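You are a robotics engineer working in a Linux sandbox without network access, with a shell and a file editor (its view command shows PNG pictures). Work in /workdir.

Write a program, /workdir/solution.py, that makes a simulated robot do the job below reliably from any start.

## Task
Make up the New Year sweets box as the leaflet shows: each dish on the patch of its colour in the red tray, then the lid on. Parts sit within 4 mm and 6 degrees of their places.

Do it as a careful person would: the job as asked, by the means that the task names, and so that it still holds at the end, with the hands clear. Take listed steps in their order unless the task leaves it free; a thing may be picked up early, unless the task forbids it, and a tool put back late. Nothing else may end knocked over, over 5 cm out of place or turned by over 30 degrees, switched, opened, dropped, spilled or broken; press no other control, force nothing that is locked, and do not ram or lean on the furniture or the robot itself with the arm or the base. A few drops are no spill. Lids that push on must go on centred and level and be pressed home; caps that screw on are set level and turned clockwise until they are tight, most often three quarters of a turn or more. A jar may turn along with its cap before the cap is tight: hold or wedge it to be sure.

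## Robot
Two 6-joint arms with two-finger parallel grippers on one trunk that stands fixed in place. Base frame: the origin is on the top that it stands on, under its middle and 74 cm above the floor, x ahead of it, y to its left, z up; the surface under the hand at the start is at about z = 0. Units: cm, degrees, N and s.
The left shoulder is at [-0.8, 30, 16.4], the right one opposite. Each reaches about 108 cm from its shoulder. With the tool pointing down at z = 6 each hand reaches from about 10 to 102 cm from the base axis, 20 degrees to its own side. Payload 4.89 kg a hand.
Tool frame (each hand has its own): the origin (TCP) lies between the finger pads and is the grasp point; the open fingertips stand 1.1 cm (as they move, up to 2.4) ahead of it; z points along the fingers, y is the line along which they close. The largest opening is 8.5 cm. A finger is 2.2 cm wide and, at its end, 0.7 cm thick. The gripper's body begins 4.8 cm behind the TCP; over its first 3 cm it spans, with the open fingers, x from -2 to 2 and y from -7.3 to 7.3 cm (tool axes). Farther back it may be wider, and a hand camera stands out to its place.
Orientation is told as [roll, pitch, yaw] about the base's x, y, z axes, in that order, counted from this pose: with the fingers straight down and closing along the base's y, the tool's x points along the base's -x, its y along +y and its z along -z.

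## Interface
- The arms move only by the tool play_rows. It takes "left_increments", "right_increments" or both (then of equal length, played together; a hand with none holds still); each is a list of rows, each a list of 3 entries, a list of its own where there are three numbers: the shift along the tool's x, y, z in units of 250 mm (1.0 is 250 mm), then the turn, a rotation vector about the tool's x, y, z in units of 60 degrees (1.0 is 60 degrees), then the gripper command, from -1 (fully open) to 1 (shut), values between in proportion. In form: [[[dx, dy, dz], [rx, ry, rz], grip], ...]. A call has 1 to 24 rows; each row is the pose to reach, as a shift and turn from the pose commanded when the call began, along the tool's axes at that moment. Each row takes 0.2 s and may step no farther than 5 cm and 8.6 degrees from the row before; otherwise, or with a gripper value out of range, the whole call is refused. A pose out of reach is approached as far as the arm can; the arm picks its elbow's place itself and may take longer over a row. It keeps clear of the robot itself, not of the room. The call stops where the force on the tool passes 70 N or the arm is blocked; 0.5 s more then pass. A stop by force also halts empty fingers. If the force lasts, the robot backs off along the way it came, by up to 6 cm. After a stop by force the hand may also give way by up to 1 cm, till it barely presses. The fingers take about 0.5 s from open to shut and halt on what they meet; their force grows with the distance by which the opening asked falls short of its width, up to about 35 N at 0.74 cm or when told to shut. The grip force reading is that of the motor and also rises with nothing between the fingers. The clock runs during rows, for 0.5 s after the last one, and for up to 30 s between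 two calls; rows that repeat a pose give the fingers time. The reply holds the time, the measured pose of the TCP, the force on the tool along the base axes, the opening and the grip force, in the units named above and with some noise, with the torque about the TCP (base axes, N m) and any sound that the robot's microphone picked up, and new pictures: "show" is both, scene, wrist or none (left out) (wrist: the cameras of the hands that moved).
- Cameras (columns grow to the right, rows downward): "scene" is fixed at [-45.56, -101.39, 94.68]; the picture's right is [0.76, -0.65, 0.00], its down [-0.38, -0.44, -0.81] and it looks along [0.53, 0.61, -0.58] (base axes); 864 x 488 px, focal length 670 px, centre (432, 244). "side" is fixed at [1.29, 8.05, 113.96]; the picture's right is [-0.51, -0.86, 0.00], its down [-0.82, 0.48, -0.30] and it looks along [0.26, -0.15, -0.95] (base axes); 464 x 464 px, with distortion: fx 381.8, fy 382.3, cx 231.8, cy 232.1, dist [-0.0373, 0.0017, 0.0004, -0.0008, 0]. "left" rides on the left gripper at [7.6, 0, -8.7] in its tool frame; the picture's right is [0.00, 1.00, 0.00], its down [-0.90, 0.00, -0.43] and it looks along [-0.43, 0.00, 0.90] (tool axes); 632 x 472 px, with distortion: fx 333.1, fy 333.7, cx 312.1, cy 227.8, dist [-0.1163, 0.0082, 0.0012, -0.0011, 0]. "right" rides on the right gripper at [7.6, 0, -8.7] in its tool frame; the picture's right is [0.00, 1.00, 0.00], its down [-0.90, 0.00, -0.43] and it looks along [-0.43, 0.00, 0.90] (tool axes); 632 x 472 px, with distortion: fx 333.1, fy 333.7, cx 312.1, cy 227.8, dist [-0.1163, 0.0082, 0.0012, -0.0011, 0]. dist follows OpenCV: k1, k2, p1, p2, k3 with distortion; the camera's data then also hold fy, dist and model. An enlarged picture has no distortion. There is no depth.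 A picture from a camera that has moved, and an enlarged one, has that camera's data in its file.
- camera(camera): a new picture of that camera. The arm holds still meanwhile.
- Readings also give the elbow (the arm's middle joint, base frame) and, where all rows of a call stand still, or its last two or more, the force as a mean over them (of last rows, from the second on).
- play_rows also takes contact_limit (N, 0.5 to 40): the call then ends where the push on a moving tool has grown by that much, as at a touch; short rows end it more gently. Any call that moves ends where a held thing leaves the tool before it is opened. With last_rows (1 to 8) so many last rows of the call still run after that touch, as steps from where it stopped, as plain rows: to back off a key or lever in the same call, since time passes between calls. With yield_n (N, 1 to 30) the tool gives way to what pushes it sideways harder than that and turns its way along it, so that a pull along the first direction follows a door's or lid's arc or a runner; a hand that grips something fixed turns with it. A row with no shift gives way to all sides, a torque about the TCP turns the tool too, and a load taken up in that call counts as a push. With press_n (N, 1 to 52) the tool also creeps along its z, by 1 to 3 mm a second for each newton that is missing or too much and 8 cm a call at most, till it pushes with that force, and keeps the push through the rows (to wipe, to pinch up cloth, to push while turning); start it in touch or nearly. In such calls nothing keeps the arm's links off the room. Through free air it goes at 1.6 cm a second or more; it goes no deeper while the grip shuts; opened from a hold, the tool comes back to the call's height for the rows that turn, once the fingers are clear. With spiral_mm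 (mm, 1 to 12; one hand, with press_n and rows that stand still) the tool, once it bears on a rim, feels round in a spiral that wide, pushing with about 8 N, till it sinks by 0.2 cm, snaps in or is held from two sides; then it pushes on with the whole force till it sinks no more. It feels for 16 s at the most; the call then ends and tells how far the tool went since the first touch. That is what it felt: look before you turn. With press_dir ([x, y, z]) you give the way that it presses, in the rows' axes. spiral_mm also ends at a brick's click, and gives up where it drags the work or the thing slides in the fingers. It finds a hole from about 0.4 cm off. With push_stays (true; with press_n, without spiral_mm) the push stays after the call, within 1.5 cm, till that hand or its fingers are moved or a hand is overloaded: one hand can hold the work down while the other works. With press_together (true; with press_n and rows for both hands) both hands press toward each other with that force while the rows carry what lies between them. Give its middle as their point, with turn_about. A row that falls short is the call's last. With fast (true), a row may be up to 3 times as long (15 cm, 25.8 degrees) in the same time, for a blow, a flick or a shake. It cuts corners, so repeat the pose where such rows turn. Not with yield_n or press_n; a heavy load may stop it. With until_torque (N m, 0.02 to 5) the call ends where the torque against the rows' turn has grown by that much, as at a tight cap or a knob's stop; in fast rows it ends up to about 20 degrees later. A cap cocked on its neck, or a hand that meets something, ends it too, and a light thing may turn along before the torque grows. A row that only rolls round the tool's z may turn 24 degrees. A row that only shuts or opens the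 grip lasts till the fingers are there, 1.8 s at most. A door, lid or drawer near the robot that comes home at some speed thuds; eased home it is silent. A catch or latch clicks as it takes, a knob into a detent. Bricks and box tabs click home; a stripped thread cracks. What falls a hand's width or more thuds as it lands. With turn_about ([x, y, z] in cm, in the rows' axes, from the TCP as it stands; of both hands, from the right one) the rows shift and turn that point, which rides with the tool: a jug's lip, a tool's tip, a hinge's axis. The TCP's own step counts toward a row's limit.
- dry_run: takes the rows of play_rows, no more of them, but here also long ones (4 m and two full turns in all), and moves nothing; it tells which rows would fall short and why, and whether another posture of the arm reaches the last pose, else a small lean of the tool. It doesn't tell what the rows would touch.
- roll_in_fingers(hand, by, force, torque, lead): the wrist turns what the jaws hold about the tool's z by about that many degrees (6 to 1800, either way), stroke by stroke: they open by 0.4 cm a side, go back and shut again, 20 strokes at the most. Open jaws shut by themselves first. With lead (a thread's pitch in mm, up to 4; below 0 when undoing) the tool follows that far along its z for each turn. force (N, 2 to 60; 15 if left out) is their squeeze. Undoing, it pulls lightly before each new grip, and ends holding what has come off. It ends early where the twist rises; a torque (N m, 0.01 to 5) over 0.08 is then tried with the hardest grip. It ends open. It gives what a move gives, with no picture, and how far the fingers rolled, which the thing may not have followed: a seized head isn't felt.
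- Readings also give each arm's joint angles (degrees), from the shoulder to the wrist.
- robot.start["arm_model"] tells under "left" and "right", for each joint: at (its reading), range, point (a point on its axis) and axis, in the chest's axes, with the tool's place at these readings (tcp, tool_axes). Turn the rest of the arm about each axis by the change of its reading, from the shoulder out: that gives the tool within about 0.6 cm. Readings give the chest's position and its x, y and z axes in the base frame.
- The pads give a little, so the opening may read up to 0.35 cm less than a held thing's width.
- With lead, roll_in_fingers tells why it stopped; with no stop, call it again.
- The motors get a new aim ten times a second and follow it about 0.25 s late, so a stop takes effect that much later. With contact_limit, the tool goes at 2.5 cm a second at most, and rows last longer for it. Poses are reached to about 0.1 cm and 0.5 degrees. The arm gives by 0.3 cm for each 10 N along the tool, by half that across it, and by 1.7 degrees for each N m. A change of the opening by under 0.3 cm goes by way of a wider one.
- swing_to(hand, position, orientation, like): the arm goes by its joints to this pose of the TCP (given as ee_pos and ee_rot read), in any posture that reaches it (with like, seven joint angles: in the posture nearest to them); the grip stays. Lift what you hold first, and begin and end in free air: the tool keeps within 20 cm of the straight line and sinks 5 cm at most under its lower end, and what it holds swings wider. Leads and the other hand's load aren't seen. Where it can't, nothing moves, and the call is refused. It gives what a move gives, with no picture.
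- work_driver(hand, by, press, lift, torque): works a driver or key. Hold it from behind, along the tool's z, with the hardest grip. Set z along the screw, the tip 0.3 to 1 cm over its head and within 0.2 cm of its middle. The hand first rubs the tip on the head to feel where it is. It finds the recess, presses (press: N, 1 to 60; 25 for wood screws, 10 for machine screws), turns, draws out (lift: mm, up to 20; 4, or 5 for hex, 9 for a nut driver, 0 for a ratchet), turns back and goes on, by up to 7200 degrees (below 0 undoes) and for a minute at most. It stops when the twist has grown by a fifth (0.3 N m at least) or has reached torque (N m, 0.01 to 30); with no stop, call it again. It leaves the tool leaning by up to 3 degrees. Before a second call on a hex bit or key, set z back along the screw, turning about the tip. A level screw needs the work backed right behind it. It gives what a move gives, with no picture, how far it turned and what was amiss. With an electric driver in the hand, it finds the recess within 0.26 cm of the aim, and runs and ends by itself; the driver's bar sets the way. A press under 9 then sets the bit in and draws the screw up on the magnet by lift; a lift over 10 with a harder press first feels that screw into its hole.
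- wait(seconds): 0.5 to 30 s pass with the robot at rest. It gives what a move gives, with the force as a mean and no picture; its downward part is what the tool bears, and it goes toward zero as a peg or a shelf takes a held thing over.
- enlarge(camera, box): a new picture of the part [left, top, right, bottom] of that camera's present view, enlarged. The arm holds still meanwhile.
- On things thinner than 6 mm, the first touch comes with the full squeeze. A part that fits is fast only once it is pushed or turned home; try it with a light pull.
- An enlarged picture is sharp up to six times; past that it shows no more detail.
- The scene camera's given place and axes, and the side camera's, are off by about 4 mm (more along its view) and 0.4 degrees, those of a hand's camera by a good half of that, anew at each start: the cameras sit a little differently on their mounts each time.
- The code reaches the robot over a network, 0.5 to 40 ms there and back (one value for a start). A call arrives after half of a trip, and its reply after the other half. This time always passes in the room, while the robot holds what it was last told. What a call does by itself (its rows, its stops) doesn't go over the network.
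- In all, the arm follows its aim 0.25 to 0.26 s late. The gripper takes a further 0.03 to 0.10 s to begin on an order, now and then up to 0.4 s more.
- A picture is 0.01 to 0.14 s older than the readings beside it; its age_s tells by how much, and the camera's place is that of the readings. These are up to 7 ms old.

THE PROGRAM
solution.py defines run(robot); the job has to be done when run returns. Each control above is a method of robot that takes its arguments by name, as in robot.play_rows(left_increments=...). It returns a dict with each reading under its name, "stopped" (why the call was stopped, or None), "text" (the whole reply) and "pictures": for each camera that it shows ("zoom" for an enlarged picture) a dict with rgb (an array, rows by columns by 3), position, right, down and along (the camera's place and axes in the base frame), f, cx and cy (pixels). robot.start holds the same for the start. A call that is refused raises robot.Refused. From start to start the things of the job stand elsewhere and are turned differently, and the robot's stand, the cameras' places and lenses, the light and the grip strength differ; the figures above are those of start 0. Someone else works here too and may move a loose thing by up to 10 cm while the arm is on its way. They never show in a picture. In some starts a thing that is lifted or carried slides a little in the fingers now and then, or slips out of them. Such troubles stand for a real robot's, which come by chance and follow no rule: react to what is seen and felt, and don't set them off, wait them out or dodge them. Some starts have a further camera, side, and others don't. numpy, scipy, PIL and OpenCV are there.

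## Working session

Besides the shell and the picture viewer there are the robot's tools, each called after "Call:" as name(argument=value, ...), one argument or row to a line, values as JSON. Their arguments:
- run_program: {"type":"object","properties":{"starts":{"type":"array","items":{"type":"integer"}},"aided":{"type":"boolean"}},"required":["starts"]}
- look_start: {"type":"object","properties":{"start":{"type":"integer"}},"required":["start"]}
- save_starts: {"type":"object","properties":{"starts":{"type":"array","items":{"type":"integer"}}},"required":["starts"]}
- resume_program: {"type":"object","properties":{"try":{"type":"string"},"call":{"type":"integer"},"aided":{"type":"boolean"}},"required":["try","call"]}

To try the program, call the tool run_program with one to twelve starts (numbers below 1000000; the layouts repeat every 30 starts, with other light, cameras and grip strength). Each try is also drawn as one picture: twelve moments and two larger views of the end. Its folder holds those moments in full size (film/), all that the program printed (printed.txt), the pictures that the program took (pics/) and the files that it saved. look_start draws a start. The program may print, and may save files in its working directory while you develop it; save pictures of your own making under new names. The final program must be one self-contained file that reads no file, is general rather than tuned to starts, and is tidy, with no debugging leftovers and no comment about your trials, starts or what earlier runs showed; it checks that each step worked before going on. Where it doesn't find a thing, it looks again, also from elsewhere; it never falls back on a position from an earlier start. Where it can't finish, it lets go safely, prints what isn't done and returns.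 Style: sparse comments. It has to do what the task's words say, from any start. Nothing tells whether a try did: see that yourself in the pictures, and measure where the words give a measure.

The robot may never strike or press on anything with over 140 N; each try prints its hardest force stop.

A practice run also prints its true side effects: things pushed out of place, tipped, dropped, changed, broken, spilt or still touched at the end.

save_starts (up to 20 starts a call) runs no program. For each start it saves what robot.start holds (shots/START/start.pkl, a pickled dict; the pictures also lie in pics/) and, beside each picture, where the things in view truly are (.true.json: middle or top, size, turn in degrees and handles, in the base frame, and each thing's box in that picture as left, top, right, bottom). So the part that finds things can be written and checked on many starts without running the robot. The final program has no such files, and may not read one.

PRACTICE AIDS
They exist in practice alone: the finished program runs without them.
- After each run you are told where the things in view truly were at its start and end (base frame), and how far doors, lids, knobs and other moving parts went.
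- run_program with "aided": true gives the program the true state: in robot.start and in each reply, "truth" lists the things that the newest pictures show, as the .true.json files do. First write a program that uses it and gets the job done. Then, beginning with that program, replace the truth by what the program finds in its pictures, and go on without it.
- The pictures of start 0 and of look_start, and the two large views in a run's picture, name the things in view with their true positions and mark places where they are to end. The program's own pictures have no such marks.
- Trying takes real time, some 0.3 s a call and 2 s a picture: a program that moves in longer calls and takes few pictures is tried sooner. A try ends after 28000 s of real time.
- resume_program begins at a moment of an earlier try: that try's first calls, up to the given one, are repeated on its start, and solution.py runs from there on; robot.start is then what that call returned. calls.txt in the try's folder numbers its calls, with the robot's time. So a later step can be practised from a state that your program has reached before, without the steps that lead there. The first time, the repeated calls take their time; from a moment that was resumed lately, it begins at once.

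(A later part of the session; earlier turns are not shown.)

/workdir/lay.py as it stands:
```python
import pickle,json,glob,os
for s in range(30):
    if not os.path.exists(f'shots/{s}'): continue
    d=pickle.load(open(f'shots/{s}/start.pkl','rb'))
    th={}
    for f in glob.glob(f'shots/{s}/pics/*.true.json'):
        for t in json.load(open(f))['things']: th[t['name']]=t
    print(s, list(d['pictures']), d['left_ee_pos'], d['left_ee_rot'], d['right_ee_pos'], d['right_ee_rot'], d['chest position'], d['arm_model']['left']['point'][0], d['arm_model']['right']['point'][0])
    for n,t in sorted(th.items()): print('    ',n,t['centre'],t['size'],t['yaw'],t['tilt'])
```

```bash
cd /workdir; python3 lay.py | tail -n +201; cat > mont.py <<'E'
import pickle,cv2,numpy as np
for cam,nc,sc in (('side',5,0.8),('scene',3,0.7)):
  for part in range(2):
    ims=[]
    for s in range(15*part,15*part+15):
        d=pickle.load(open(f'shots/{s}/start.pkl','rb'))
        im=d['pictures'][cam]['rgb'][:,:,::-1].copy()
        im=cv2.resize(im,None,fx=sc,fy=sc,interpolation=cv2.INTER_AREA)
        cv2.putText(im,str(s),(5,20),0,0.7,(0,255,255),2)
        ims.append(im)
    cv2.imwrite(f'pics/m_{cam}{part}.png',np.vstack([np.hstack(ims[i:i+nc]) for i in range(0,15,nc)]))
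E
python3 mont.py
```

```text
20 ['scene', 'right', 'left', 'side'] [68.81, 38.84, 27.26] [0.0, 0.0, 0.0] [60.85, -28.56, 33.98] [0.0, 0.0, 0.0] [-0.0, -0.0, 16.39] [6.0, 42.0, 0.0] [6.0, -42.0, 0.0]
     blue petal dish [29.0, -49.3, 1.9] [5.9, 9.9, 3.8] 84.0 0
     gift tray lid [40.4, -29.0, 3.6] [19.6, 19.6, 7.2] -89.0 0
     green petal dish [43.7, 38.8, 1.9] [5.9, 9.9, 3.8] 143.0 0
     leaflet [62.4, -3.0, 13.3] [42.0, 19.3, 26.5] -90.0 0
     pink petal dish [5.8, -16.6, 1.9] [5.9, 9.9, 3.8] 50.0 0
     purple petal dish [16.8, 16.3, 1.9] [5.9, 9.9, 3.8] 41.0 0
     round centre dish [55.8, 24.1, 1.9] [5.8, 5.8, 3.8] 78.0 0
     yellow petal dish [34.5, 26.3, 1.9] [5.9, 9.9, 3.8] 54.0 0
21 ['scene', 'right', 'left', 'side'] [68.32, 35.83, 27.88] [0.0, 0.0, 0.0] [58.15, -23.23, 24.34] [0.0, 0.0, 0.0] [0.0, -0.0, 16.4] [6.0, 42.0, 0.0] [6.0, -42.0, 0.0]
     blue petal dish [19.4, -34.6, 1.9] [5.9, 9.9, 3.8] -156.0 0
     gift tray lid [40.7, -22.7, 3.6] [19.6, 19.6, 7.2] -100.0 0
     green petal dish [38.2, 27.0, 1.9] [5.9, 9.9, 3.8] 92.0 0
     leaflet [62.4, 2.0, 13.3] [42.0, 19.3, 26.5] -90.0 0
     pink petal dish [21.6, -20.3, 1.9] [5.9, 9.9, 3.8] 118.0 0
     purple petal dish [23.1, 20.9, 1.9] [5.9, 9.9, 3.8] -82.0 0
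     round centre dish [49.4, 33.7, 1.9] [5.8, 5.8, 3.8] 156.0 0
     round gift tray [32.0, 2.0, 1.1] [20.6, 20.6, 2.2] -90.0 0
     yellow petal dish [22.7, 38.3, 1.9] [5.9, 9.9, 3.8] 113.0 0
22 ['scene', 'right', 'left', 'side'] [60.22, 26.94, 27.61] [0.0, 0.0, 0.0] [49.92, -25.6, 27.02] [0.0, 0.0, 0.0] [-0.01, -0.01, 16.41] [6.0, 42.0, 0.0] [6.0, -42.0, 0.0]
     blue petal dish [23.6, -43.4, 1.9] [5.9, 9.9, 3.8] 178.0 0
     gift tray lid [49.5, -36.1, 3.6] [19.6, 19.6, 7.2] 101.0 0
     green petal dish [33.9, 20.2, 1.9] [5.9, 9.9, 3.8] 126.0 0
     leaflet [58.7, 9.3, 13.3] [42.0, 19.3, 26.5] -89.0 0
     pink petal dish [21.8, -24.5, 1.9] [5.9, 9.9, 3.8] 104.0 0
     purple petal dish [38.0, 33.1, 1.9] [5.9, 9.9, 3.8] -162.0 0
     round centre dish [53.0, 43.1, 1.9] [5.8, 5.8, 3.8] -42.0 0
     round gift tray [32.0, 2.0, 1.1] [20.6, 20.6, 2.2] -90.0 0
     yellow petal dish [26.9, 43.1, 1.9] [5.9, 9.9, 3.8] 34.0 0
23 ['scene', 'right', 'left', 'side'] [51.38, 22.56, 33.27] [0.0, 0.0, 0.0] [52.74, -19.11, 25.83] [0.0, 0.0, 0.0] [0.0, 0.01, 16.4] [6.0, 42.0, 0.0] [6.0, -42.0, 0.0]
     blue petal dish [14.2, -27.5, 1.9] [5.9, 9.9, 3.8] -122.0 0
     gift tray lid [41.8, -24.9, 3.6] [19.6, 19.6, 7.2] -91.0 0
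     green petal dish [47.1, 27.9, 1.9] [5.9, 9.9, 3.8] -86.0 0
     leaflet [62.4, 2.0, 13.3] [42.0, 19.3, 26.5] -90.0 0
     pink petal dish [14.1, -13.4, 1.9] [5.9, 9.9, 3.8] 95.0 0
     purple petal dish [14.3, 13.8, 1.9] [5.9, 9.9, 3.8] 177.0 0
     round centre dish [57.7, 36.8, 1.9] [5.8, 5.8, 3.8] -92.0 0
     round gift tray [32.0, 2.0, 1.1] [20.6, 20.6, 2.2] -90.0 0
     yellow petal dish [28.5, 27.0, 1.9] [5.9, 9.9, 3.8] 77.0 0
24 ['scene', 'right', 'left', 'side'] [54.19, 27.37, 29.45] [0.0, 0.0, 0.0] [56.34, -22.28, 23.88] [0.0, 0.0, 0.0] [0.01, -0.0, 16.4] [6.0, 42.0, 0.0] [6.0, -42.0, 0.0]
     blue petal dish [11.3, -26.7, 1.9] [5.9, 9.9, 3.8] -128.0 0
     gift tray lid [38.5, -26.8, 3.6] [19.6, 19.6, 7.2] -93.0 0
     green petal dish [32.4, 20.6, 1.9] [5.9, 9.9, 3.8] -177.0 0
     leaflet [62.4, 2.0, 13.3] [42.0, 19.3, 26.5] -90.0 0
     pink petal dish [10.9, -8.5, 1.9] [5.9, 9.9, 3.8] 9.0 0
     purple petal dish [11.8, 8.8, 1.9] [5.9, 9.9, 3.8] -158.0 0
     round centre dish [45.8, 28.9, 1.9] [5.8, 5.8, 3.8] -46.0 0
     round gift tray [32.0, 2.0, 1.1] [20.6, 20.6, 2.2] -90.0 0
     yellow petal dish [30.8, 36.3, 1.9] [5.9, 9.9, 3.8] -9.0 0
25 ['scene', 'right', 'left', 'side'] [32.92, 56.5, 41.47] [0.0, 0.0, 0.0] [54.98, -11.14, 26.8] [0.0, 0.0, 0.0] [0.01, 0.01, 16.39] [6.0, 42.0, 0.0] [6.0, -42.0, 0.0]
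     blue petal dish [11.5, -27.9, 1.9] [5.9, 9.9, 3.8] 12.0 0
     gift tray lid [40.1, -25.8, 3.6] [19.6, 19.6, 7.2] -90.0 0
     green petal dish [38.0, 22.4, 1.9] [5.9, 9.9, 3.8] 172.0 0
     leaflet [62.4, 2.0, 13.3] [42.0, 19.3, 26.5] -90.0 0
     pink petal dish [14.6, -9.1, 1.9] [5.9, 9.9, 3.8] 110.0 0
     purple petal dish [22.8, 30.7, 1.9] [5.9, 9.9, 3.8] -58.0 0
     round centre dish [54.4, 34.2, 1.9] [5.8, 5.8, 3.8] 117.0 0
     round gift tray [32.0, 2.0, 1.1] [20.6, 20.6, 2.2] -90.0 0
     yellow petal dish [23.0, 47.0, 1.9] [5.9, 9.9, 3.8] -8.0 0
26 ['scene', 'right', 'left', 'side'] [54.66, 12.7, 27.42] [0.0, 0.0, 0.1] [45.8, -32.41, 27.84] [0.0, 0.0, 0.0] [-0.01, -0.01, 16.4] [6.0, 42.0, 0.0] [6.0, -42.0, 0.0]
     blue petal dish [22.1, -37.1, 1.9] [5.9, 9.9, 3.8] 22.0 0
     gift tray lid [40.7, -43.0, 3.6] [19.6, 19.6, 7.2] 167.0 0
     green petal dish [34.2, 26.5, 1.9] [5.9, 9.9, 3.8] 76.0 0
     leaflet [56.6, -4.3, 13.3] [42.0, 19.3, 26.5] -88.0 0
     pink petal dish [31.7, -23.3, 1.9] [5.9, 9.9, 3.8] 133.0 0
     purple petal dish [20.0, 19.6, 1.9] [5.9, 9.9, 3.8] 19.0 0
     round centre dish [34.0, 15.3, 1.9] [5.8, 5.8, 3.8] 172.0 0
     round gift tray [27.0, -3.0, 1.1] [20.6, 20.6, 2.2] -90.0 0
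     yellow petal dish [9.0, 25.0, 1.9] [5.9, 9.9, 3.8] -24.0 0
27 ['scene', 'right', 'left', 'side'] [30.76, 54.55, 31.08] [0.0, 0.0, 0.0] [54.69, -12.49, 33.74] [0.0, 0.0, 0.0] [-0.01, 0.01, 16.4] [6.0, 42.0, 0.0] [6.0, -42.0, 0.0]
     blue petal dish [20.4, -36.3, 1.9] [5.9, 9.9, 3.8] -12.0 0
     gift tray lid [38.9, -31.6, 3.6] [19.6, 19.6, 7.2] -72.0 0
     green petal dish [40.2, 29.1, 1.9] [5.9, 9.9, 3.8] -36.0 0
     leaflet [62.4, 2.0, 13.3] [42.0, 19.3, 26.5] -90.0 0
     pink petal dish [13.6, -10.5, 1.9] [5.9, 9.9, 3.8] -139.0 0
     purple petal dish [20.4, 23.3, 1.9] [5.9, 9.9, 3.8] 6.0 0
     round centre dish [20.9, 34.0, 1.9] [5.8, 5.8, 3.8] -114.0 0
     round gift tray [32.0, 2.0, 1.1] [20.6, 20.6, 2.2] -90.0 0
     yellow petal dish [29.3, 45.4, 1.9] [5.9, 9.9, 3.8] -10.0 0
28 ['scene', 'right', 'left', 'side'] [53.05, 30.41, 25.6] [0.0, 0.0, 0.0] [54.16, -14.66, 29.65] [0.0, 0.0, 0.0] [0.01, -0.0, 16.39] [6.0, 42.0, 0.0] [6.0, -42.0, 0.0]
     blue petal dish [18.2, -27.4, 1.9] [5.9, 9.9, 3.8] 147.0 0
     gift tray lid [40.5, -36.8, 3.6] [19.6, 19.6, 7.2] 94.0 0
     green petal dish [31.8, 20.6, 1.9] [5.9, 9.9, 3.8] 42.0 0
     leaflet [56.8, 7.4, 13.3] [42.0, 19.3, 26.5] -86.0 0
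     pink petal dish [21.8, -15.2, 1.9] [5.9, 9.9, 3.8] -90.0 0
     purple petal dish [27.3, 37.1, 1.9] [5.9, 9.9, 3.8] 53.0 0
     round centre dish [49.0, 36.0, 1.9] [5.8, 5.8, 3.8] -145.0 0
     round gift tray [32.0, 2.0, 1.1] [20.6, 20.6, 2.2] -90.0 0
     yellow petal dish [9.8, 15.5, 1.9] [5.9, 9.9, 3.8] -10.0 0
29 ['scene', 'right', 'left', 'side'] [52.83, 18.93, 24.16] [0.0, 0.0, 0.0] [53.16, -17.91, 33.12] [0.0, 0.0, 0.0] [-0.01, -0.02, 16.4] [6.0, 42.0, 0.0] [6.0, -42.0, 0.0]
     blue petal dish [18.3, -29.4, 1.9] [5.9, 9.9, 3.8] -160.0 0
     gift tray lid [49.5, -27.9, 3.6] [19.6, 19.6, 7.2] 173.0 0
     green petal dish [35.0, 27.5, 1.9] [5.9, 9.9, 3.8] -166.0 0
     leaflet [54.6, 8.0, 13.3] [42.0, 19.3, 26.5] -93.0 0
     pink petal dish [6.6, -15.0, 1.9] [5.9, 9.9, 3.8] 112.0 0
     purple petal dish [12.2, 17.7, 1.9] [5.9, 9.9, 3.8] 95.0 0
     round centre dish [36.7, 40.1, 1.9] [5.8, 5.8, 3.8] -126.0 0
     round gift tray [32.0, 2.0, 1.1] [20.6, 20.6, 2.2] -90.0 0
     yellow petal dish [23.6, 42.8, 1.9] [5.9, 9.9, 3.8] 62.0 0
```

View /workdir/pics/m_side0.png

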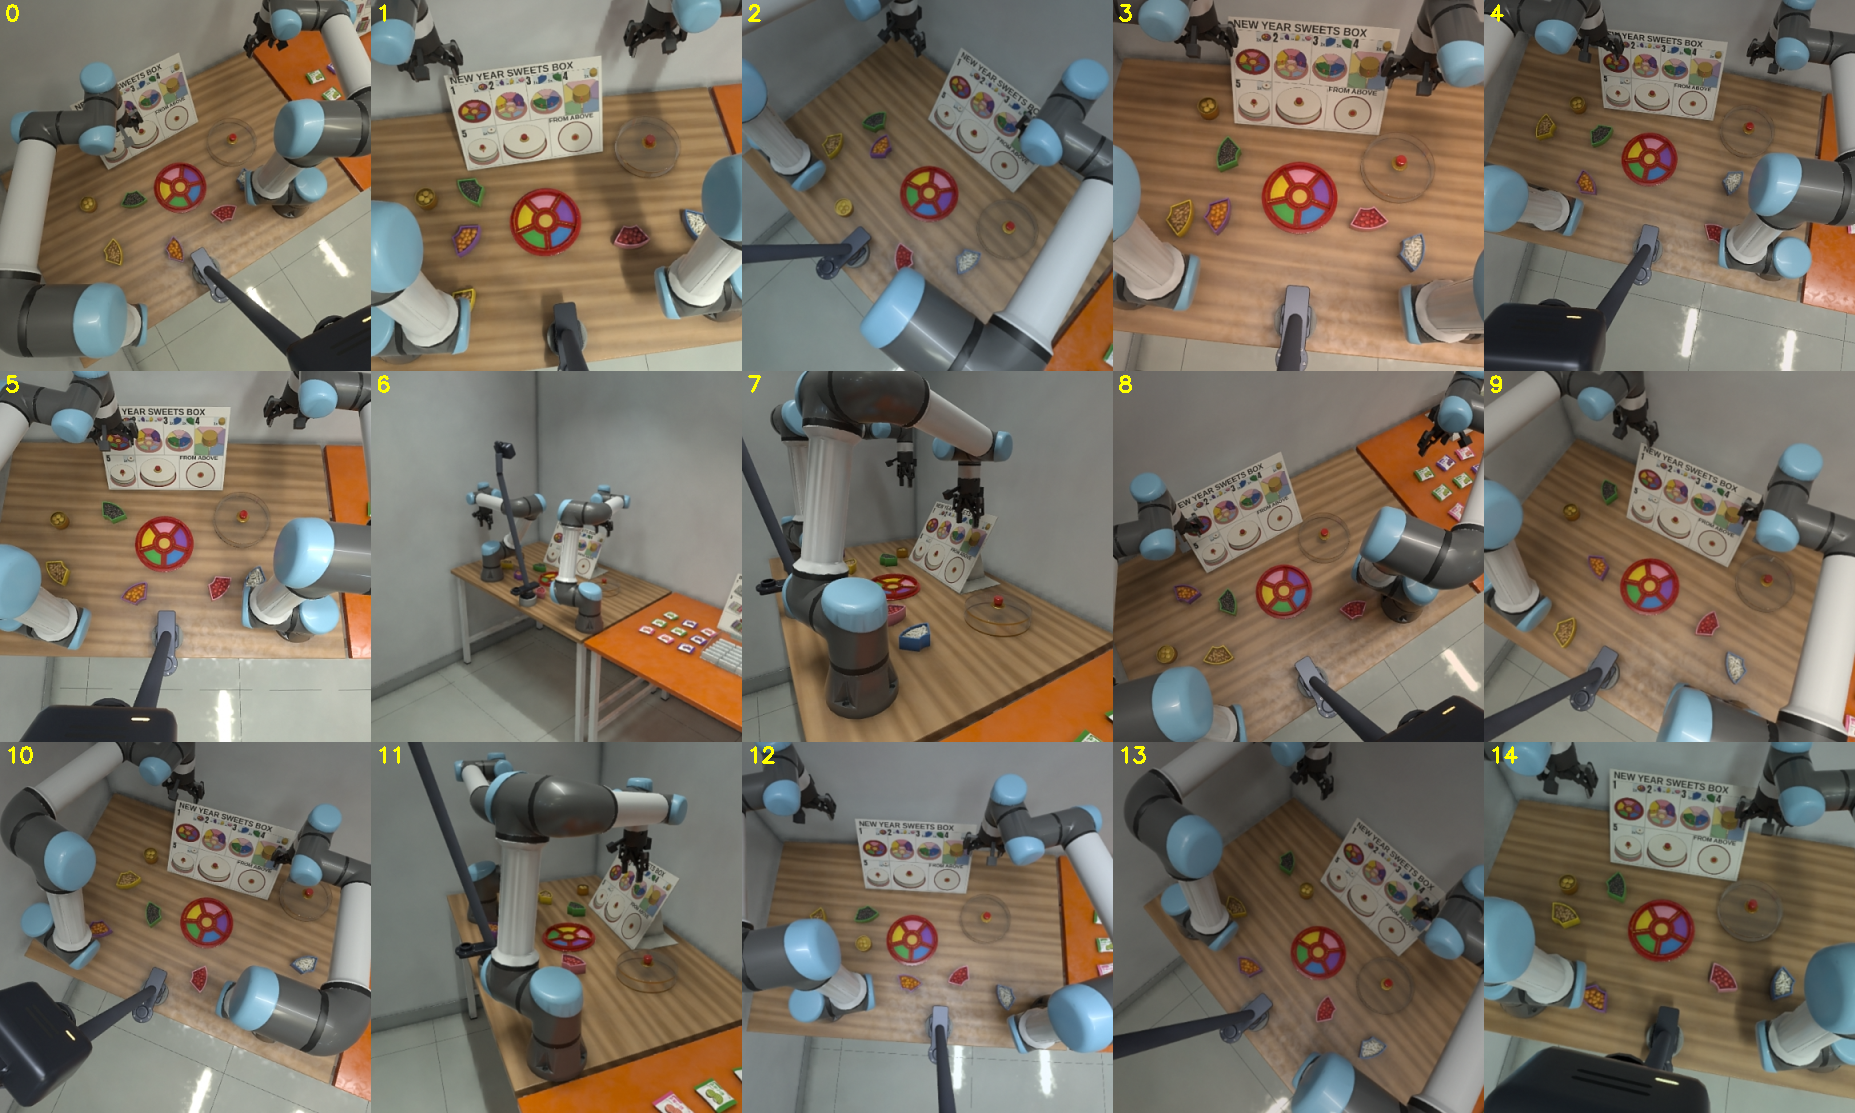

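View /workdir/pics/m_side1.png

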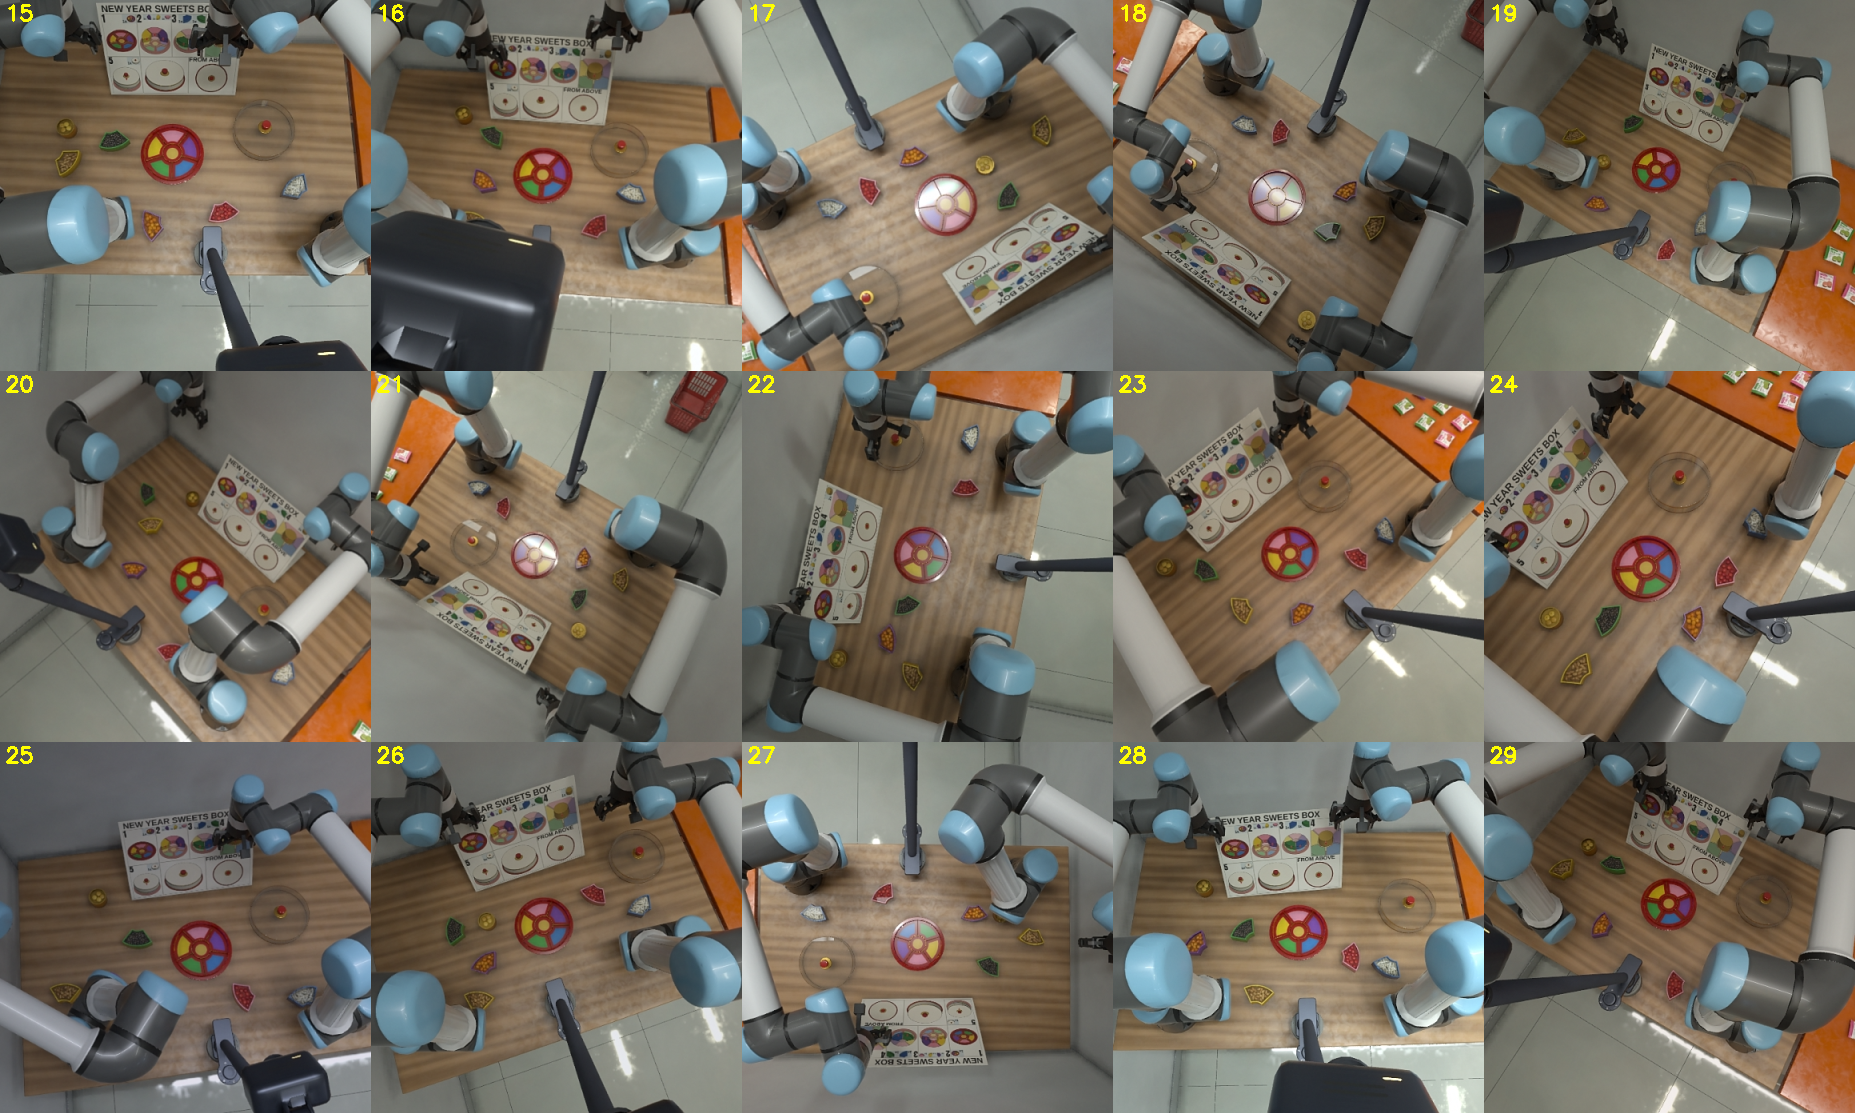

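```bash
cd /workdir; cat > solution.py <<'E'
import numpy as np, cv2
def run(robot):
    def z(cam,box,name):
        r=robot.enlarge(camera=cam,box=box)
        p=r['pictures']['zoom']
        print(name,{k:v for k,v in p.items() if k!='rgb'},p['rgb'].shape, r['time_s'])
        cv2.imwrite(name+'.png',p['rgb'][:,:,::-1])
        return r
    r=z('side',[130,20,370,180],'leaf')
    print(r['text'])
    z('side',[135,30,255,130],'leaf1')
    z('side',[245,30,365,130],'leaf2')
    z('side',[175,190,295,300],'tray')
    r=robot.camera(camera='left'); print(r['text'])
E
```

```text
(no output)
```

Call:
run_program(
  starts=[3],
  aided=true,
)

```text
start 3: the program crashed; ended at 0 s after 1 calls; force stops 0; side effects: none; picture: runs/004_start3/film.png
truly, at the start (base frame, cm): pink petal dish middle [26.8, -16.4, 1.9], turned -170.0 degrees; yellow petal dish middle [22.7, 32.5, 1.9], turned -99.0 degrees; green petal dish middle [41.7, 22.6, 1.9], turned 83.0 degrees; blue petal dish middle [19.4, -27.6, 1.9], turned -101.0 degrees; purple petal dish middle [24.3, 22.8, 1.9], turned -101.0 degrees; round centre dish middle [56.1, 30.9, 1.9], turned -161.0 degrees; gift tray lid middle [42.5, -24.0, 3.6], turned -90.0 degrees; leaflet middle [62.4, 2.0, 13.3], turned -90.0 degrees; round gift tray middle [32.0, 2.0, 1.1], turned -90.0 degrees
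truly, at the end (base frame, cm): pink petal dish middle [26.8, -16.4, 1.9], turned -170.0 degrees; yellow petal dish middle [22.7, 32.5, 1.9], turned -99.0 degrees; green petal dish middle [41.7, 22.6, 1.9], turned 83.0 degrees; blue petal dish middle [19.4, -27.6, 1.9], turned -101.0 degrees; purple petal dish middle [24.3, 22.8, 1.9], turned -101.0 degrees; round centre dish middle [56.1, 30.9, 1.9], turned -161.0 degrees; gift tray lid middle [42.5, -24.0, 3.6], turned -90.0 degrees; leaflet middle [62.4, 2.0, 13.3], turned -90.0 degrees; round gift tray middle [32.0, 2.0, 1.1], turned -90.0 degrees
Traceback (most recent call last):
  File "solution.py", line 9, in run
    r=z('side',[130,20,370,180],'leaf')
  File "solution.py", line 6, in z
    print(name,{k:v for k,v in p.items() if k!='rgb'},p['rgb'].shape, r['time_s'])
                                                                      ~^^^^^^^^^^
KeyError: 'time_s'
```

```bash
cd /workdir; sed -i "s/, r\['time_s'\])/)/" solution.py; ls runs/004_start3 runs/004_start3/*; cat runs/004_start3/calls.txt
```

```text
runs/004_start3/calls.txt
runs/004_start3/film.png
runs/004_start3/printed.txt
runs/004_start3/solution.py

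runs/004_start3:
calls.txt
film
film.png
pics
printed.txt
solution.py

runs/004_start3/film:
00_0s.png
01_0s.png
02_0s.png
03_0s.png
04_0s.png
05_0s.png
06_0s.png
07_0s.png
08_0s.png
09_0s.png
10_0s.png
11_0s.png

runs/004_start3/pics:
000_left.json
000_left.png
000_right.json
000_right.png
000_scene.json
000_scene.png
000_side.json
000_side.png
001_zoom.json
001_zoom.png
1 0.1 s enlarge
```

Call:
run_program(
  starts=[3],
  aided=true,
)

```text
start 3: the program ran to its end; ended at 0 s after 5 calls; force stops 0; side effects: none; picture: runs/005_start3/film.png
truly, at the start (base frame, cm): pink petal dish middle [26.8, -16.4, 1.9], turned -170.0 degrees; yellow petal dish middle [22.7, 32.5, 1.9], turned -99.0 degrees; green petal dish middle [41.7, 22.6, 1.9], turned 83.0 degrees; blue petal dish middle [19.4, -27.6, 1.9], turned -101.0 degrees; purple petal dish middle [24.3, 22.8, 1.9], turned -101.0 degrees; round centre dish middle [56.1, 30.9, 1.9], turned -161.0 degrees; gift tray lid middle [42.5, -24.0, 3.6], turned -90.0 degrees; leaflet middle [62.4, 2.0, 13.3], turned -90.0 degrees; round gift tray middle [32.0, 2.0, 1.1], turned -90.0 degrees
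truly, at the end (base frame, cm): pink petal dish middle [26.8, -16.4, 1.9], turned -170.0 degrees; yellow petal dish middle [22.7, 32.5, 1.9], turned -99.0 degrees; green petal dish middle [41.7, 22.6, 1.9], turned 83.0 degrees; blue petal dish middle [19.4, -27.6, 1.9], turned -101.0 degrees; purple petal dish middle [24.3, 22.8, 1.9], turned -101.0 degrees; round centre dish middle [56.1, 30.9, 1.9], turned -161.0 degrees; gift tray lid middle [42.5, -24.0, 3.6], turned -90.0 degrees; leaflet middle [62.4, 2.0, 13.3], turned -90.0 degrees; round gift tray middle [32.0, 2.0, 1.1], turned -90.0 degrees
leaf {'position': array([ -2.81,  -1.08, 100.68]), 'right': array([ 0.0931, -0.9957,  0.    ]), 'down': array([-0.9294, -0.0869, -0.3587]), 'along': array([ 0.3571,  0.0334, -0.9335]), 'f': 937.2, 'cx': 196.3, 'cy': 458.2, 'age_s': 0.046} (464, 464, 3)
1.91 times; it has an f, cx and cy of its own
leaf1 {'position': array([ -2.81,  -1.08, 100.68]), 'right': array([ 0.0931, -0.9957,  0.    ]), 'down': array([-0.9294, -0.0869, -0.3587]), 'along': array([ 0.3571,  0.0334, -0.9335]), 'f': 1878.2, 'cx': 374.0, 'cy': 818.2, 'age_s': 0.016} (464, 464, 3)
leaf2 {'position': array([ -2.81,  -1.08, 100.68]), 'right': array([ 0.0931, -0.9957,  0.    ]), 'down': array([-0.9294, -0.0869, -0.3587]), 'along': array([ 0.3571,  0.0334, -0.9335]), 'f': 1870.5, 'cx': -50.6, 'cy': 816.6, 'age_s': 0.02} (464, 464, 3)
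tray {'position': array([ -2.81,  -1.08, 100.68]), 'right': array([ 0.0931, -0.9957,  0.    ]), 'down': array([-0.9294, -0.0869, -0.3587]), 'along': array([ 0.3571,  0.0334, -0.9335]), 'f': 1889.9, 'cx': 219.4, 'cy': 182.2, 'age_s': 0.036} (464, 464, 3)
taken
```

```bash
cd /workdir; ls runs/005_start3; python3 -c "
import cv2,numpy as np
a=[cv2.imread(f'runs/005_start3/{n}.png') for n in ('leaf1','leaf2','leaf','tray')]
m=np.vstack([np.hstack(a[:2]),np.hstack(a[2:])])
cv2.imwrite('pics/v.png',cv2.resize(m,None,fx=1.6,fy=1.6,interpolation=cv2.INTER_CUBIC))"
```

```text
calls.txt
film
film.png
leaf.png
leaf1.png
leaf2.png
pics
printed.txt
solution.py
tray.png
```

View /workdir/pics/v.png

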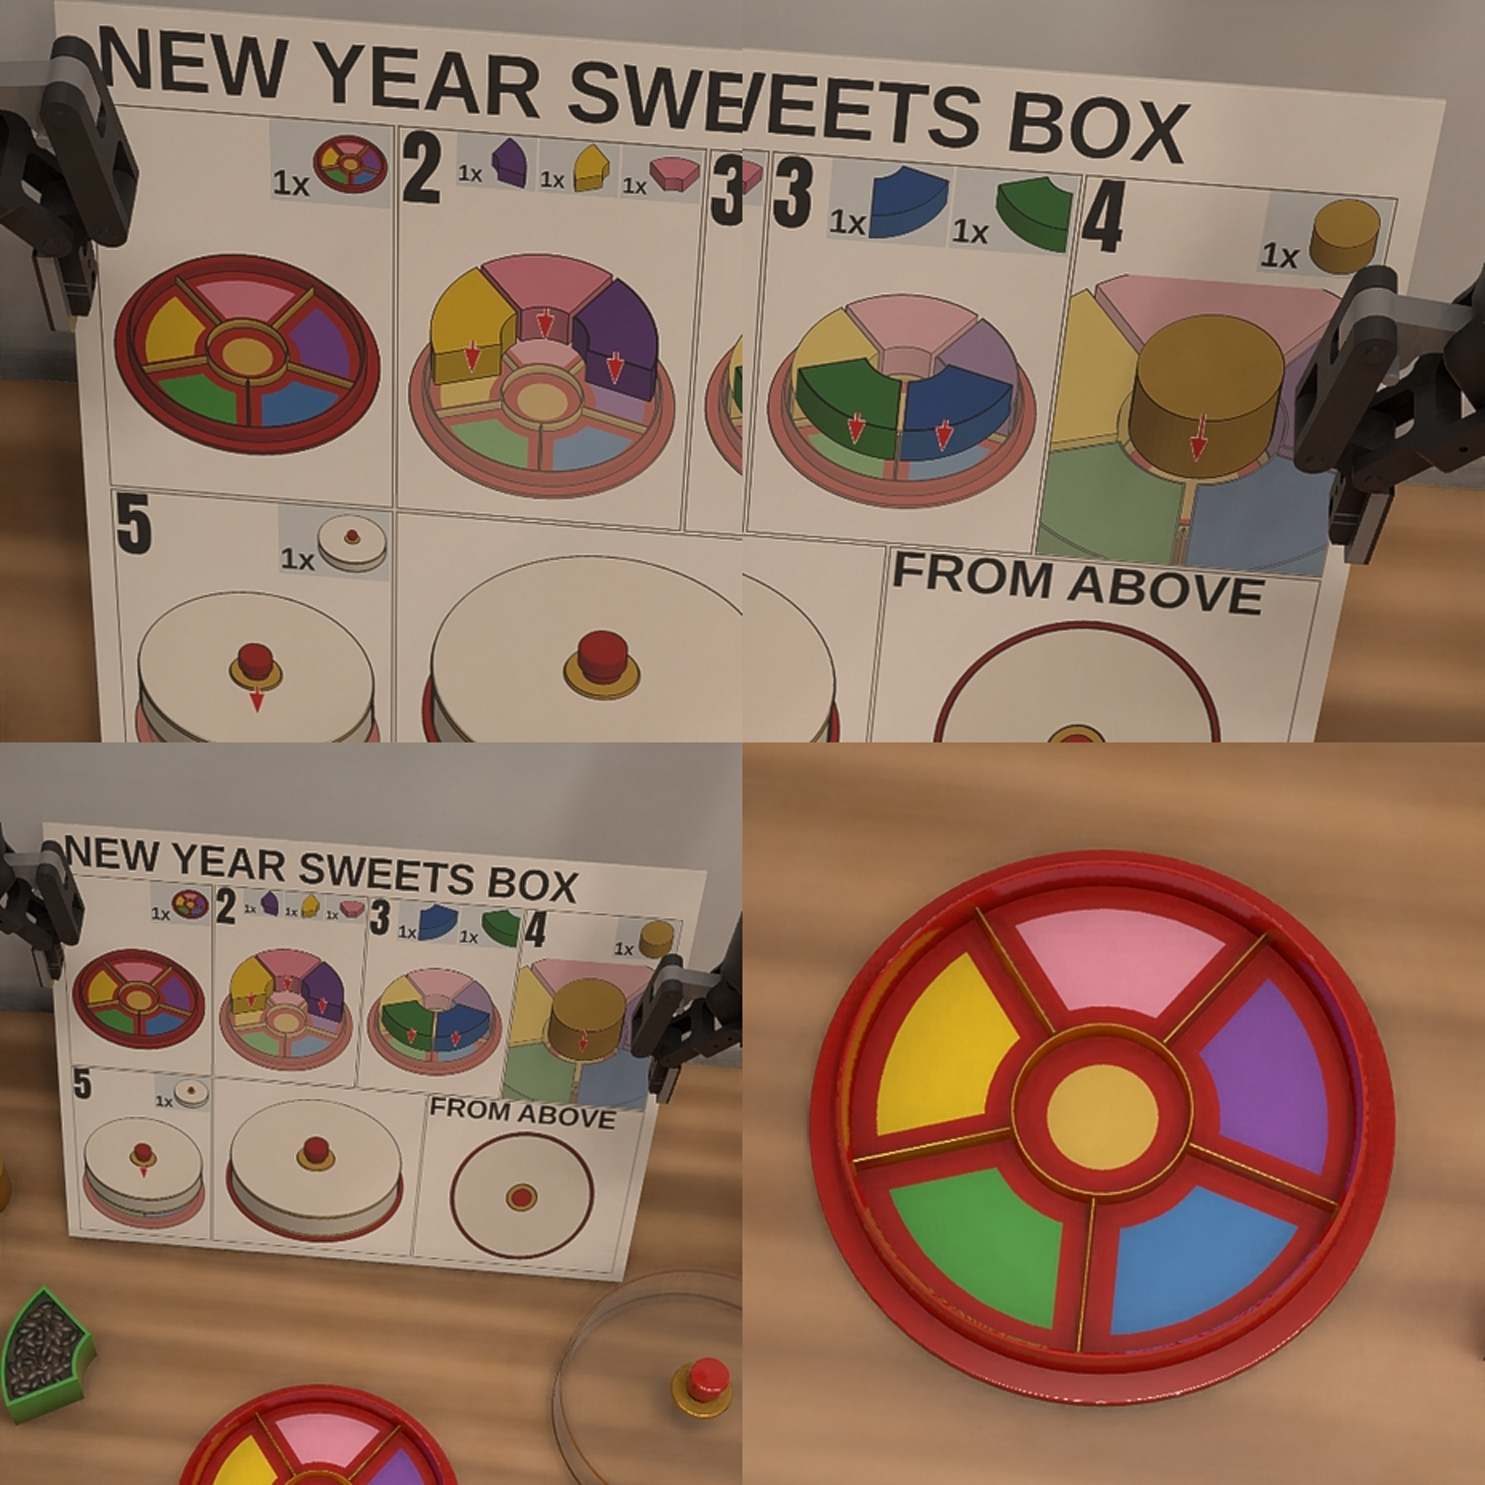

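View /workdir/runs/005_start3/film.png

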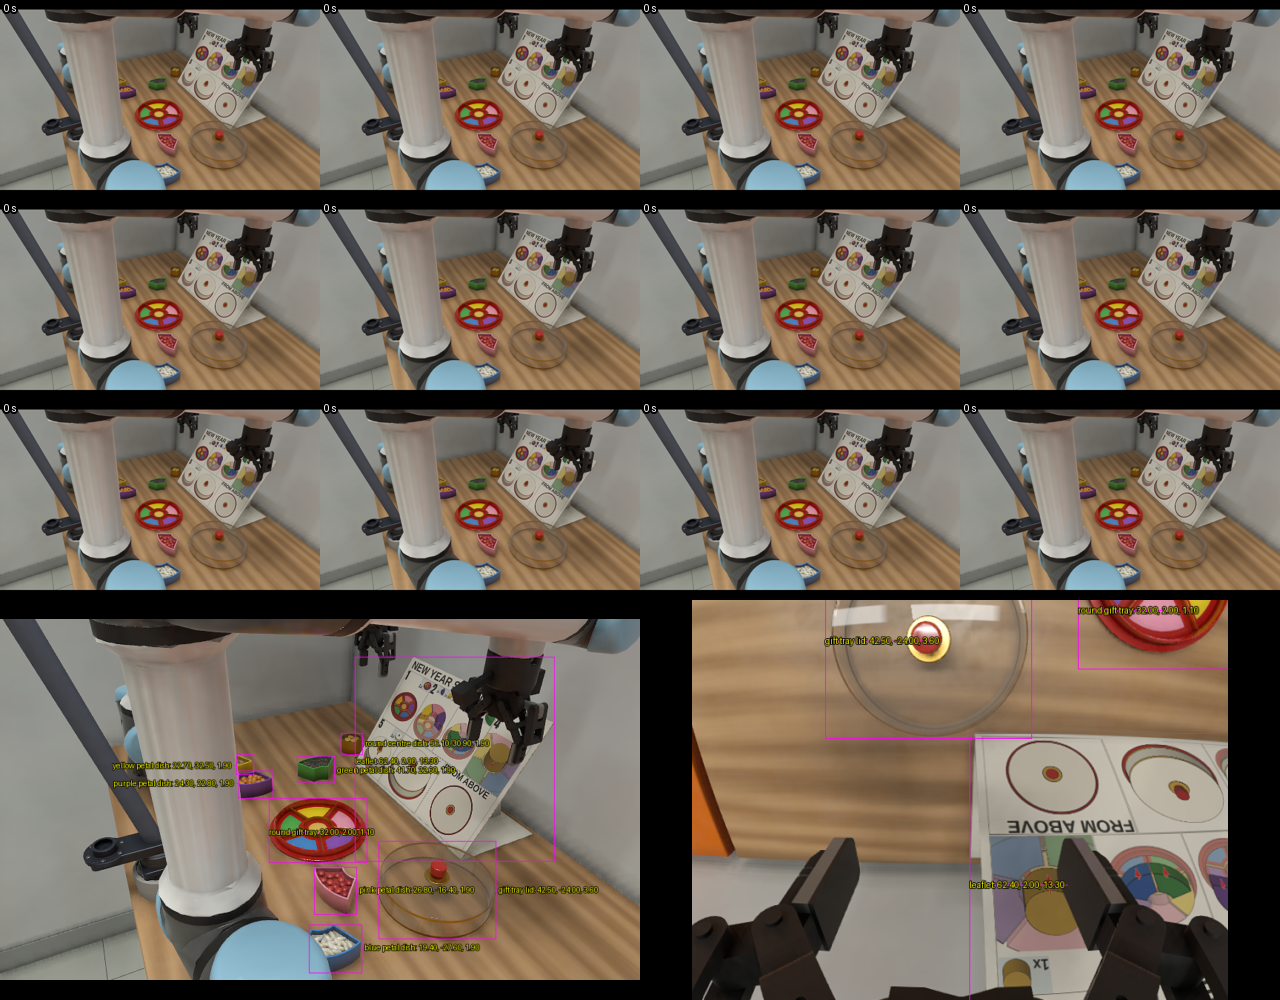

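```bash
cd /workdir
cat > base.py <<'E'
import numpy as np, cv2, pickle
from scipy.spatial.transform import Rotation as Rot
R0=np.diag([-1.,1,-1])
def rot(r,p,y): return Rot.from_euler('xyz',[r,p,y],degrees=True).as_matrix()@R0
class B:
    def __init__(s,robot):
        s.robot=robot; s.r=dict(robot.start); s.g={'left':-1,'right':-1}; s.n=0
    def upd(s,r):
        s.r.update(r); return r
    def pose(s,h): return np.array(s.r[h+'_ee_pos'],float), rot(*s.r[h+'_ee_rot'])
    def rows(s,h,path,g=None):
        p0,Ra=s.pose(h)
        g=s.g[h] if g is None else g
        return [[list(map(float,Ra.T@(p-p0)/25)),list(map(float,Rot.from_matrix(Ra.T@R).as_rotvec(degrees=True)/60)),g] for p,R in path]
    def line(s,h,p,R,step=4.0,turn=8):
        p0,Ra=s.pose(h); p=np.array(p,float)
        v=Rot.from_matrix(Ra.T@R).as_rotvec()
        n=max(1,int(np.ceil(max(np.linalg.norm(p-p0)/step,np.degrees(np.linalg.norm(v))/turn))))
        return [(p0+(p-p0)*k/n,Ra@Rot.from_rotvec(v*k/n).as_matrix()) for k in range(1,n+1)]
    def move(s,h,p,R,step=4.0,**kw):
        path=s.line(h,p,R,step)
        path.append(path[-1])
        while path:
            r=s.upd(s.robot.play_rows(**{h+'_increments':s.rows(h,path[:20])},**kw)); path=path[20:]
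            if r['stopped']: print('STOP',r['text']); break
        print(h,np.round(p,2),'->',s.r[h+'_ee_pos'],s.r[h+'_ee_rot'],s.r[h+'_joint angles'],s.r[h+'_contact_force'],s.r['time_s'])
        return r
    def grip(s,h,g,n=3):
        s.g[h]=g
        r=s.upd(s.robot.play_rows(**{h+'_increments':[[[0,0,0],[0,0,0],g]]*n}))
        print('grip',g,s.r[h+'_finger_gap'],s.r[h+'_grip_force'],s.r[h+'_contact_force'],r['stopped'])
        return r
    def pic(s,h,name,box=None):
        r=s.robot.enlarge(camera=h,box=box) if box else s.robot.camera(camera=h)
        p=r['pictures']['zoom' if box else h]
        cv2.imwrite(name+'.png',p['rgb'][:,:,::-1])
        pickle.dump((p,{k:v for k,v in s.r.items() if k not in('pictures',)},r.get('truth')),open(name+'.pkl','wb'))
        return p
E
cat > e1.py <<'E'
def run(robot):
    b=B(robot)
    for h in('left','right'):
        p,R=b.pose(h); b.move(h,[p[0],p[1],38],R)
    b.move('right',[45,-45,38],rot(0,0,0))
    b.move('left',[36,2,38],rot(0,0,0))
    b.pic('left','a0')
    b.move('left',[32,2,12],rot(0,0,0))
    b.pic('left','a1')
    b.move('left',[32,2,12],rot(0,0,-90))
    b.pic('left','a2')
    b.move('left',[32,2,12],rot(0,0,0))
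    b.move('left',[32,2,12],rot(0,0,90))
    b.pic('left','a3')
    b.move('left',[41.7,22.6,12],rot(0,0,0))
    b.pic('left','a4')
    b.move('left',[41.7,22.6,8],rot(0,0,-7))
    b.pic('left','a5')
    b.move('left',[41.7,22.6,20],rot(0,0,0))
    for t in ([24.3,22.8,3],[22.7,32.5,3],[20,34.6,3],[11.2,26.7,3],[2.4,19.9,3],[11,2,3],[19.4,-27.6,3],[20,-43,3],[0,-13,3]):
        for yaw in (0,-90):
            t=np.array(t,float)
            r=robot.dry_run(left_increments=b.rows('left',[(t+[0,0,17],rot(0,0,yaw)),(t,rot(0,0,yaw))]))
            print(t,yaw,{k:v for k,v in r.items() if k!='pictures'})
    b.move('right',[42.5,-24,18],rot(0,0,0))
    b.pic('right','a6')
    b.move('right',[26.8,-16.4,12],rot(0,0,0))
    b.pic('right','a7')
    b.move('right',[20,-15,25],rot(0,0,-60))
    b.pic('right','a8')
    print(b.r['text'])
E
cat base.py e1.py > solution.py
```

```text
(no output)
```

Call:
run_program(
  starts=[3],
  aided=true,
)

```text
start 3: the program ran to its end; ended at 33 s after 41 calls; force stops 0; side effects: none; picture: runs/006_start3/film.png
truly, at the start (base frame, cm): pink petal dish middle [26.8, -16.4, 1.9], turned -170.0 degrees; yellow petal dish middle [22.7, 32.5, 1.9], turned -99.0 degrees; green petal dish middle [41.7, 22.6, 1.9], turned 83.0 degrees; blue petal dish middle [19.4, -27.6, 1.9], turned -101.0 degrees; purple petal dish middle [24.3, 22.8, 1.9], turned -101.0 degrees; round centre dish middle [56.1, 30.9, 1.9], turned -161.0 degrees; gift tray lid middle [42.5, -24.0, 3.6], turned -90.0 degrees; leaflet middle [62.4, 2.0, 13.3], turned -90.0 degrees; round gift tray middle [32.0, 2.0, 1.1], turned -90.0 degrees
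truly, at the end (base frame, cm): pink petal dish middle [26.8, -16.4, 1.9], turned -170.0 degrees; yellow petal dish middle [22.7, 32.5, 1.9], turned -99.0 degrees; green petal dish middle [41.7, 22.6, 1.9], turned 83.0 degrees; blue petal dish middle [19.4, -27.6, 1.9], turned -101.0 degrees; purple petal dish middle [24.3, 22.8, 1.9], turned -101.0 degrees; round centre dish middle [56.1, 30.9, 1.9], turned -161.0 degrees; gift tray lid middle [42.5, -24.0, 3.6], turned -90.0 degrees; round gift tray middle [32.0, 2.0, 1.1], turned -90.0 degrees; leaflet middle [62.4, 2.0, 13.3], turned -90.0 degrees
egrees; no clear posture reaches the last pose from here; it does with the tool turned by [0.0, 15.0, 0.0] degrees about the base axes)', 'truth': [{'name': 'pink petal dish', 'centre': [26.8, -16.4, 1.9], 'size': [5.9, 9.9, 3.8], 'yaw': -170.0, 'tilt': 0, 'foot_top_z': [0.0, 3.8]}, {'name': 'yellow petal dish', 'centre': [22.7, 32.5, 1.9], 'size': [5.9, 9.9, 3.8], 'yaw': -99.0, 'tilt': 0, 'foot_top_z': [0.0, 3.8]}, {'name': 'green petal dish', 'centre': [41.7, 22.6, 1.9], 'size': [5.9, 9.9, 3.8], 'yaw': 83.0, 'tilt': 0, 'foot_top_z': [0.0, 3.8]}, {'name': 'blue petal dish', 'centre': [19.4, -27.6, 1.9], 'size': [5.9, 9.9, 3.8], 'yaw': -101.0, 'tilt': 0, 'foot_top_z': [0.0, 3.8]}, {'name': 'purple petal dish', 'centre': [24.3, 22.8, 1.9], 'size': [5.9, 9.9, 3.8], 'yaw': -101.0, 'tilt': 0, 'foot_top_z': [0.0, 3.8]}, {'name': 'round centre dish', 'centre': [56.1, 30.9, 1.9], 'size': [5.8, 5.8, 3.8], 'yaw': -161.0, 'tilt': 0, 'foot_top_z': [0.0, 3.8]}, {'name': 'gift tray lid', 'centre': [42.5, -24.0, 3.6], 'size': [19.6, 19.6, 7.2], 'yaw': -90.0, 'tilt': 0, 'foot_top_z': [0.0, 7.2]}, {'name': 'round gift tray', 'centre': [32.0, 2.0, 1.1], 'size': [20.6, 20.6, 2.2], 'yaw':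 -90.0, 'tilt': 0, 'foot_top_z': [0.0, 2.2]}, {'name': 'leaflet', 'centre': [62.4, 2.0, 13.3], 'size': [42.0, 19.3, 26.5], 'yaw': -90.0, 'tilt': 0, 'foot_top_z': [0.0, 26.5]}]}
right [ 42.5 -24.   18. ] -> [42.39, -24.09, 17.75] [0.0, 0.0, 0.0] [6.9, -10.0, 0.0, 124.5, 114.6, 90.0, 6.9] [0.5, -0.2, -0.1] 28.6
right [ 26.8 -16.4  12. ] -> [26.9, -16.57, 12.24] [0.0, 0.0, 0.0] [26.6, -18.5, 0.0, 139.6, 121.2, 90.0, 26.6] [-0.4, 0.3, -0.3] 30.4
right [ 20 -15  25] -> [20.02, -14.67, 24.79] [0.3, 0.1, -60.1] [37.0, -30.4, 0.0, 126.4, 96.3, 90.0, 97.1] [0.0, 0.1, 0.3] 32.9
time_s: 32.9
left_ee_pos: [41.86, 22.31, 20.18]
left_ee_rot: [0.3, 0.0, 0.1]
left_contact_force: [-0.2, -0.4, 0.1]
left_moment: [0.02, 0.02, 0.03]
left_finger_gap: 8.51
left_grip_force: 0.0
left_joint angles: [9.8, -10.8, 0.0, 121.4, 110.5, 90.3, 9.9]
left_elbow: [-2.23, 42.68, 57.89]
right_ee_pos: [20.02, -14.67, 24.79]
right_ee_rot: [0.3, 0.1, -60.1]
right_contact_force: [0.0, 0.1, 0.3]
right_moment: [0.03, -0.01, -0.03]
right_finger_gap: 8.51
right_grip_force: 0.1
right_joint angles: [37.0, -30.4, 0.0, 126.4, 96.3, 90.0, 97.1]
right_elbow: [-11.77, -54.4, 53.18]
right joints allow a turn about the tool's z of: [70.0, -270.0]
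chest position: [-0.01, -0.0, 16.41]
chest axes: [[1.0, 0.0, 0.0], [0.0, 1.0, 0.0], [0.0, 0.0, 1.0]]
```

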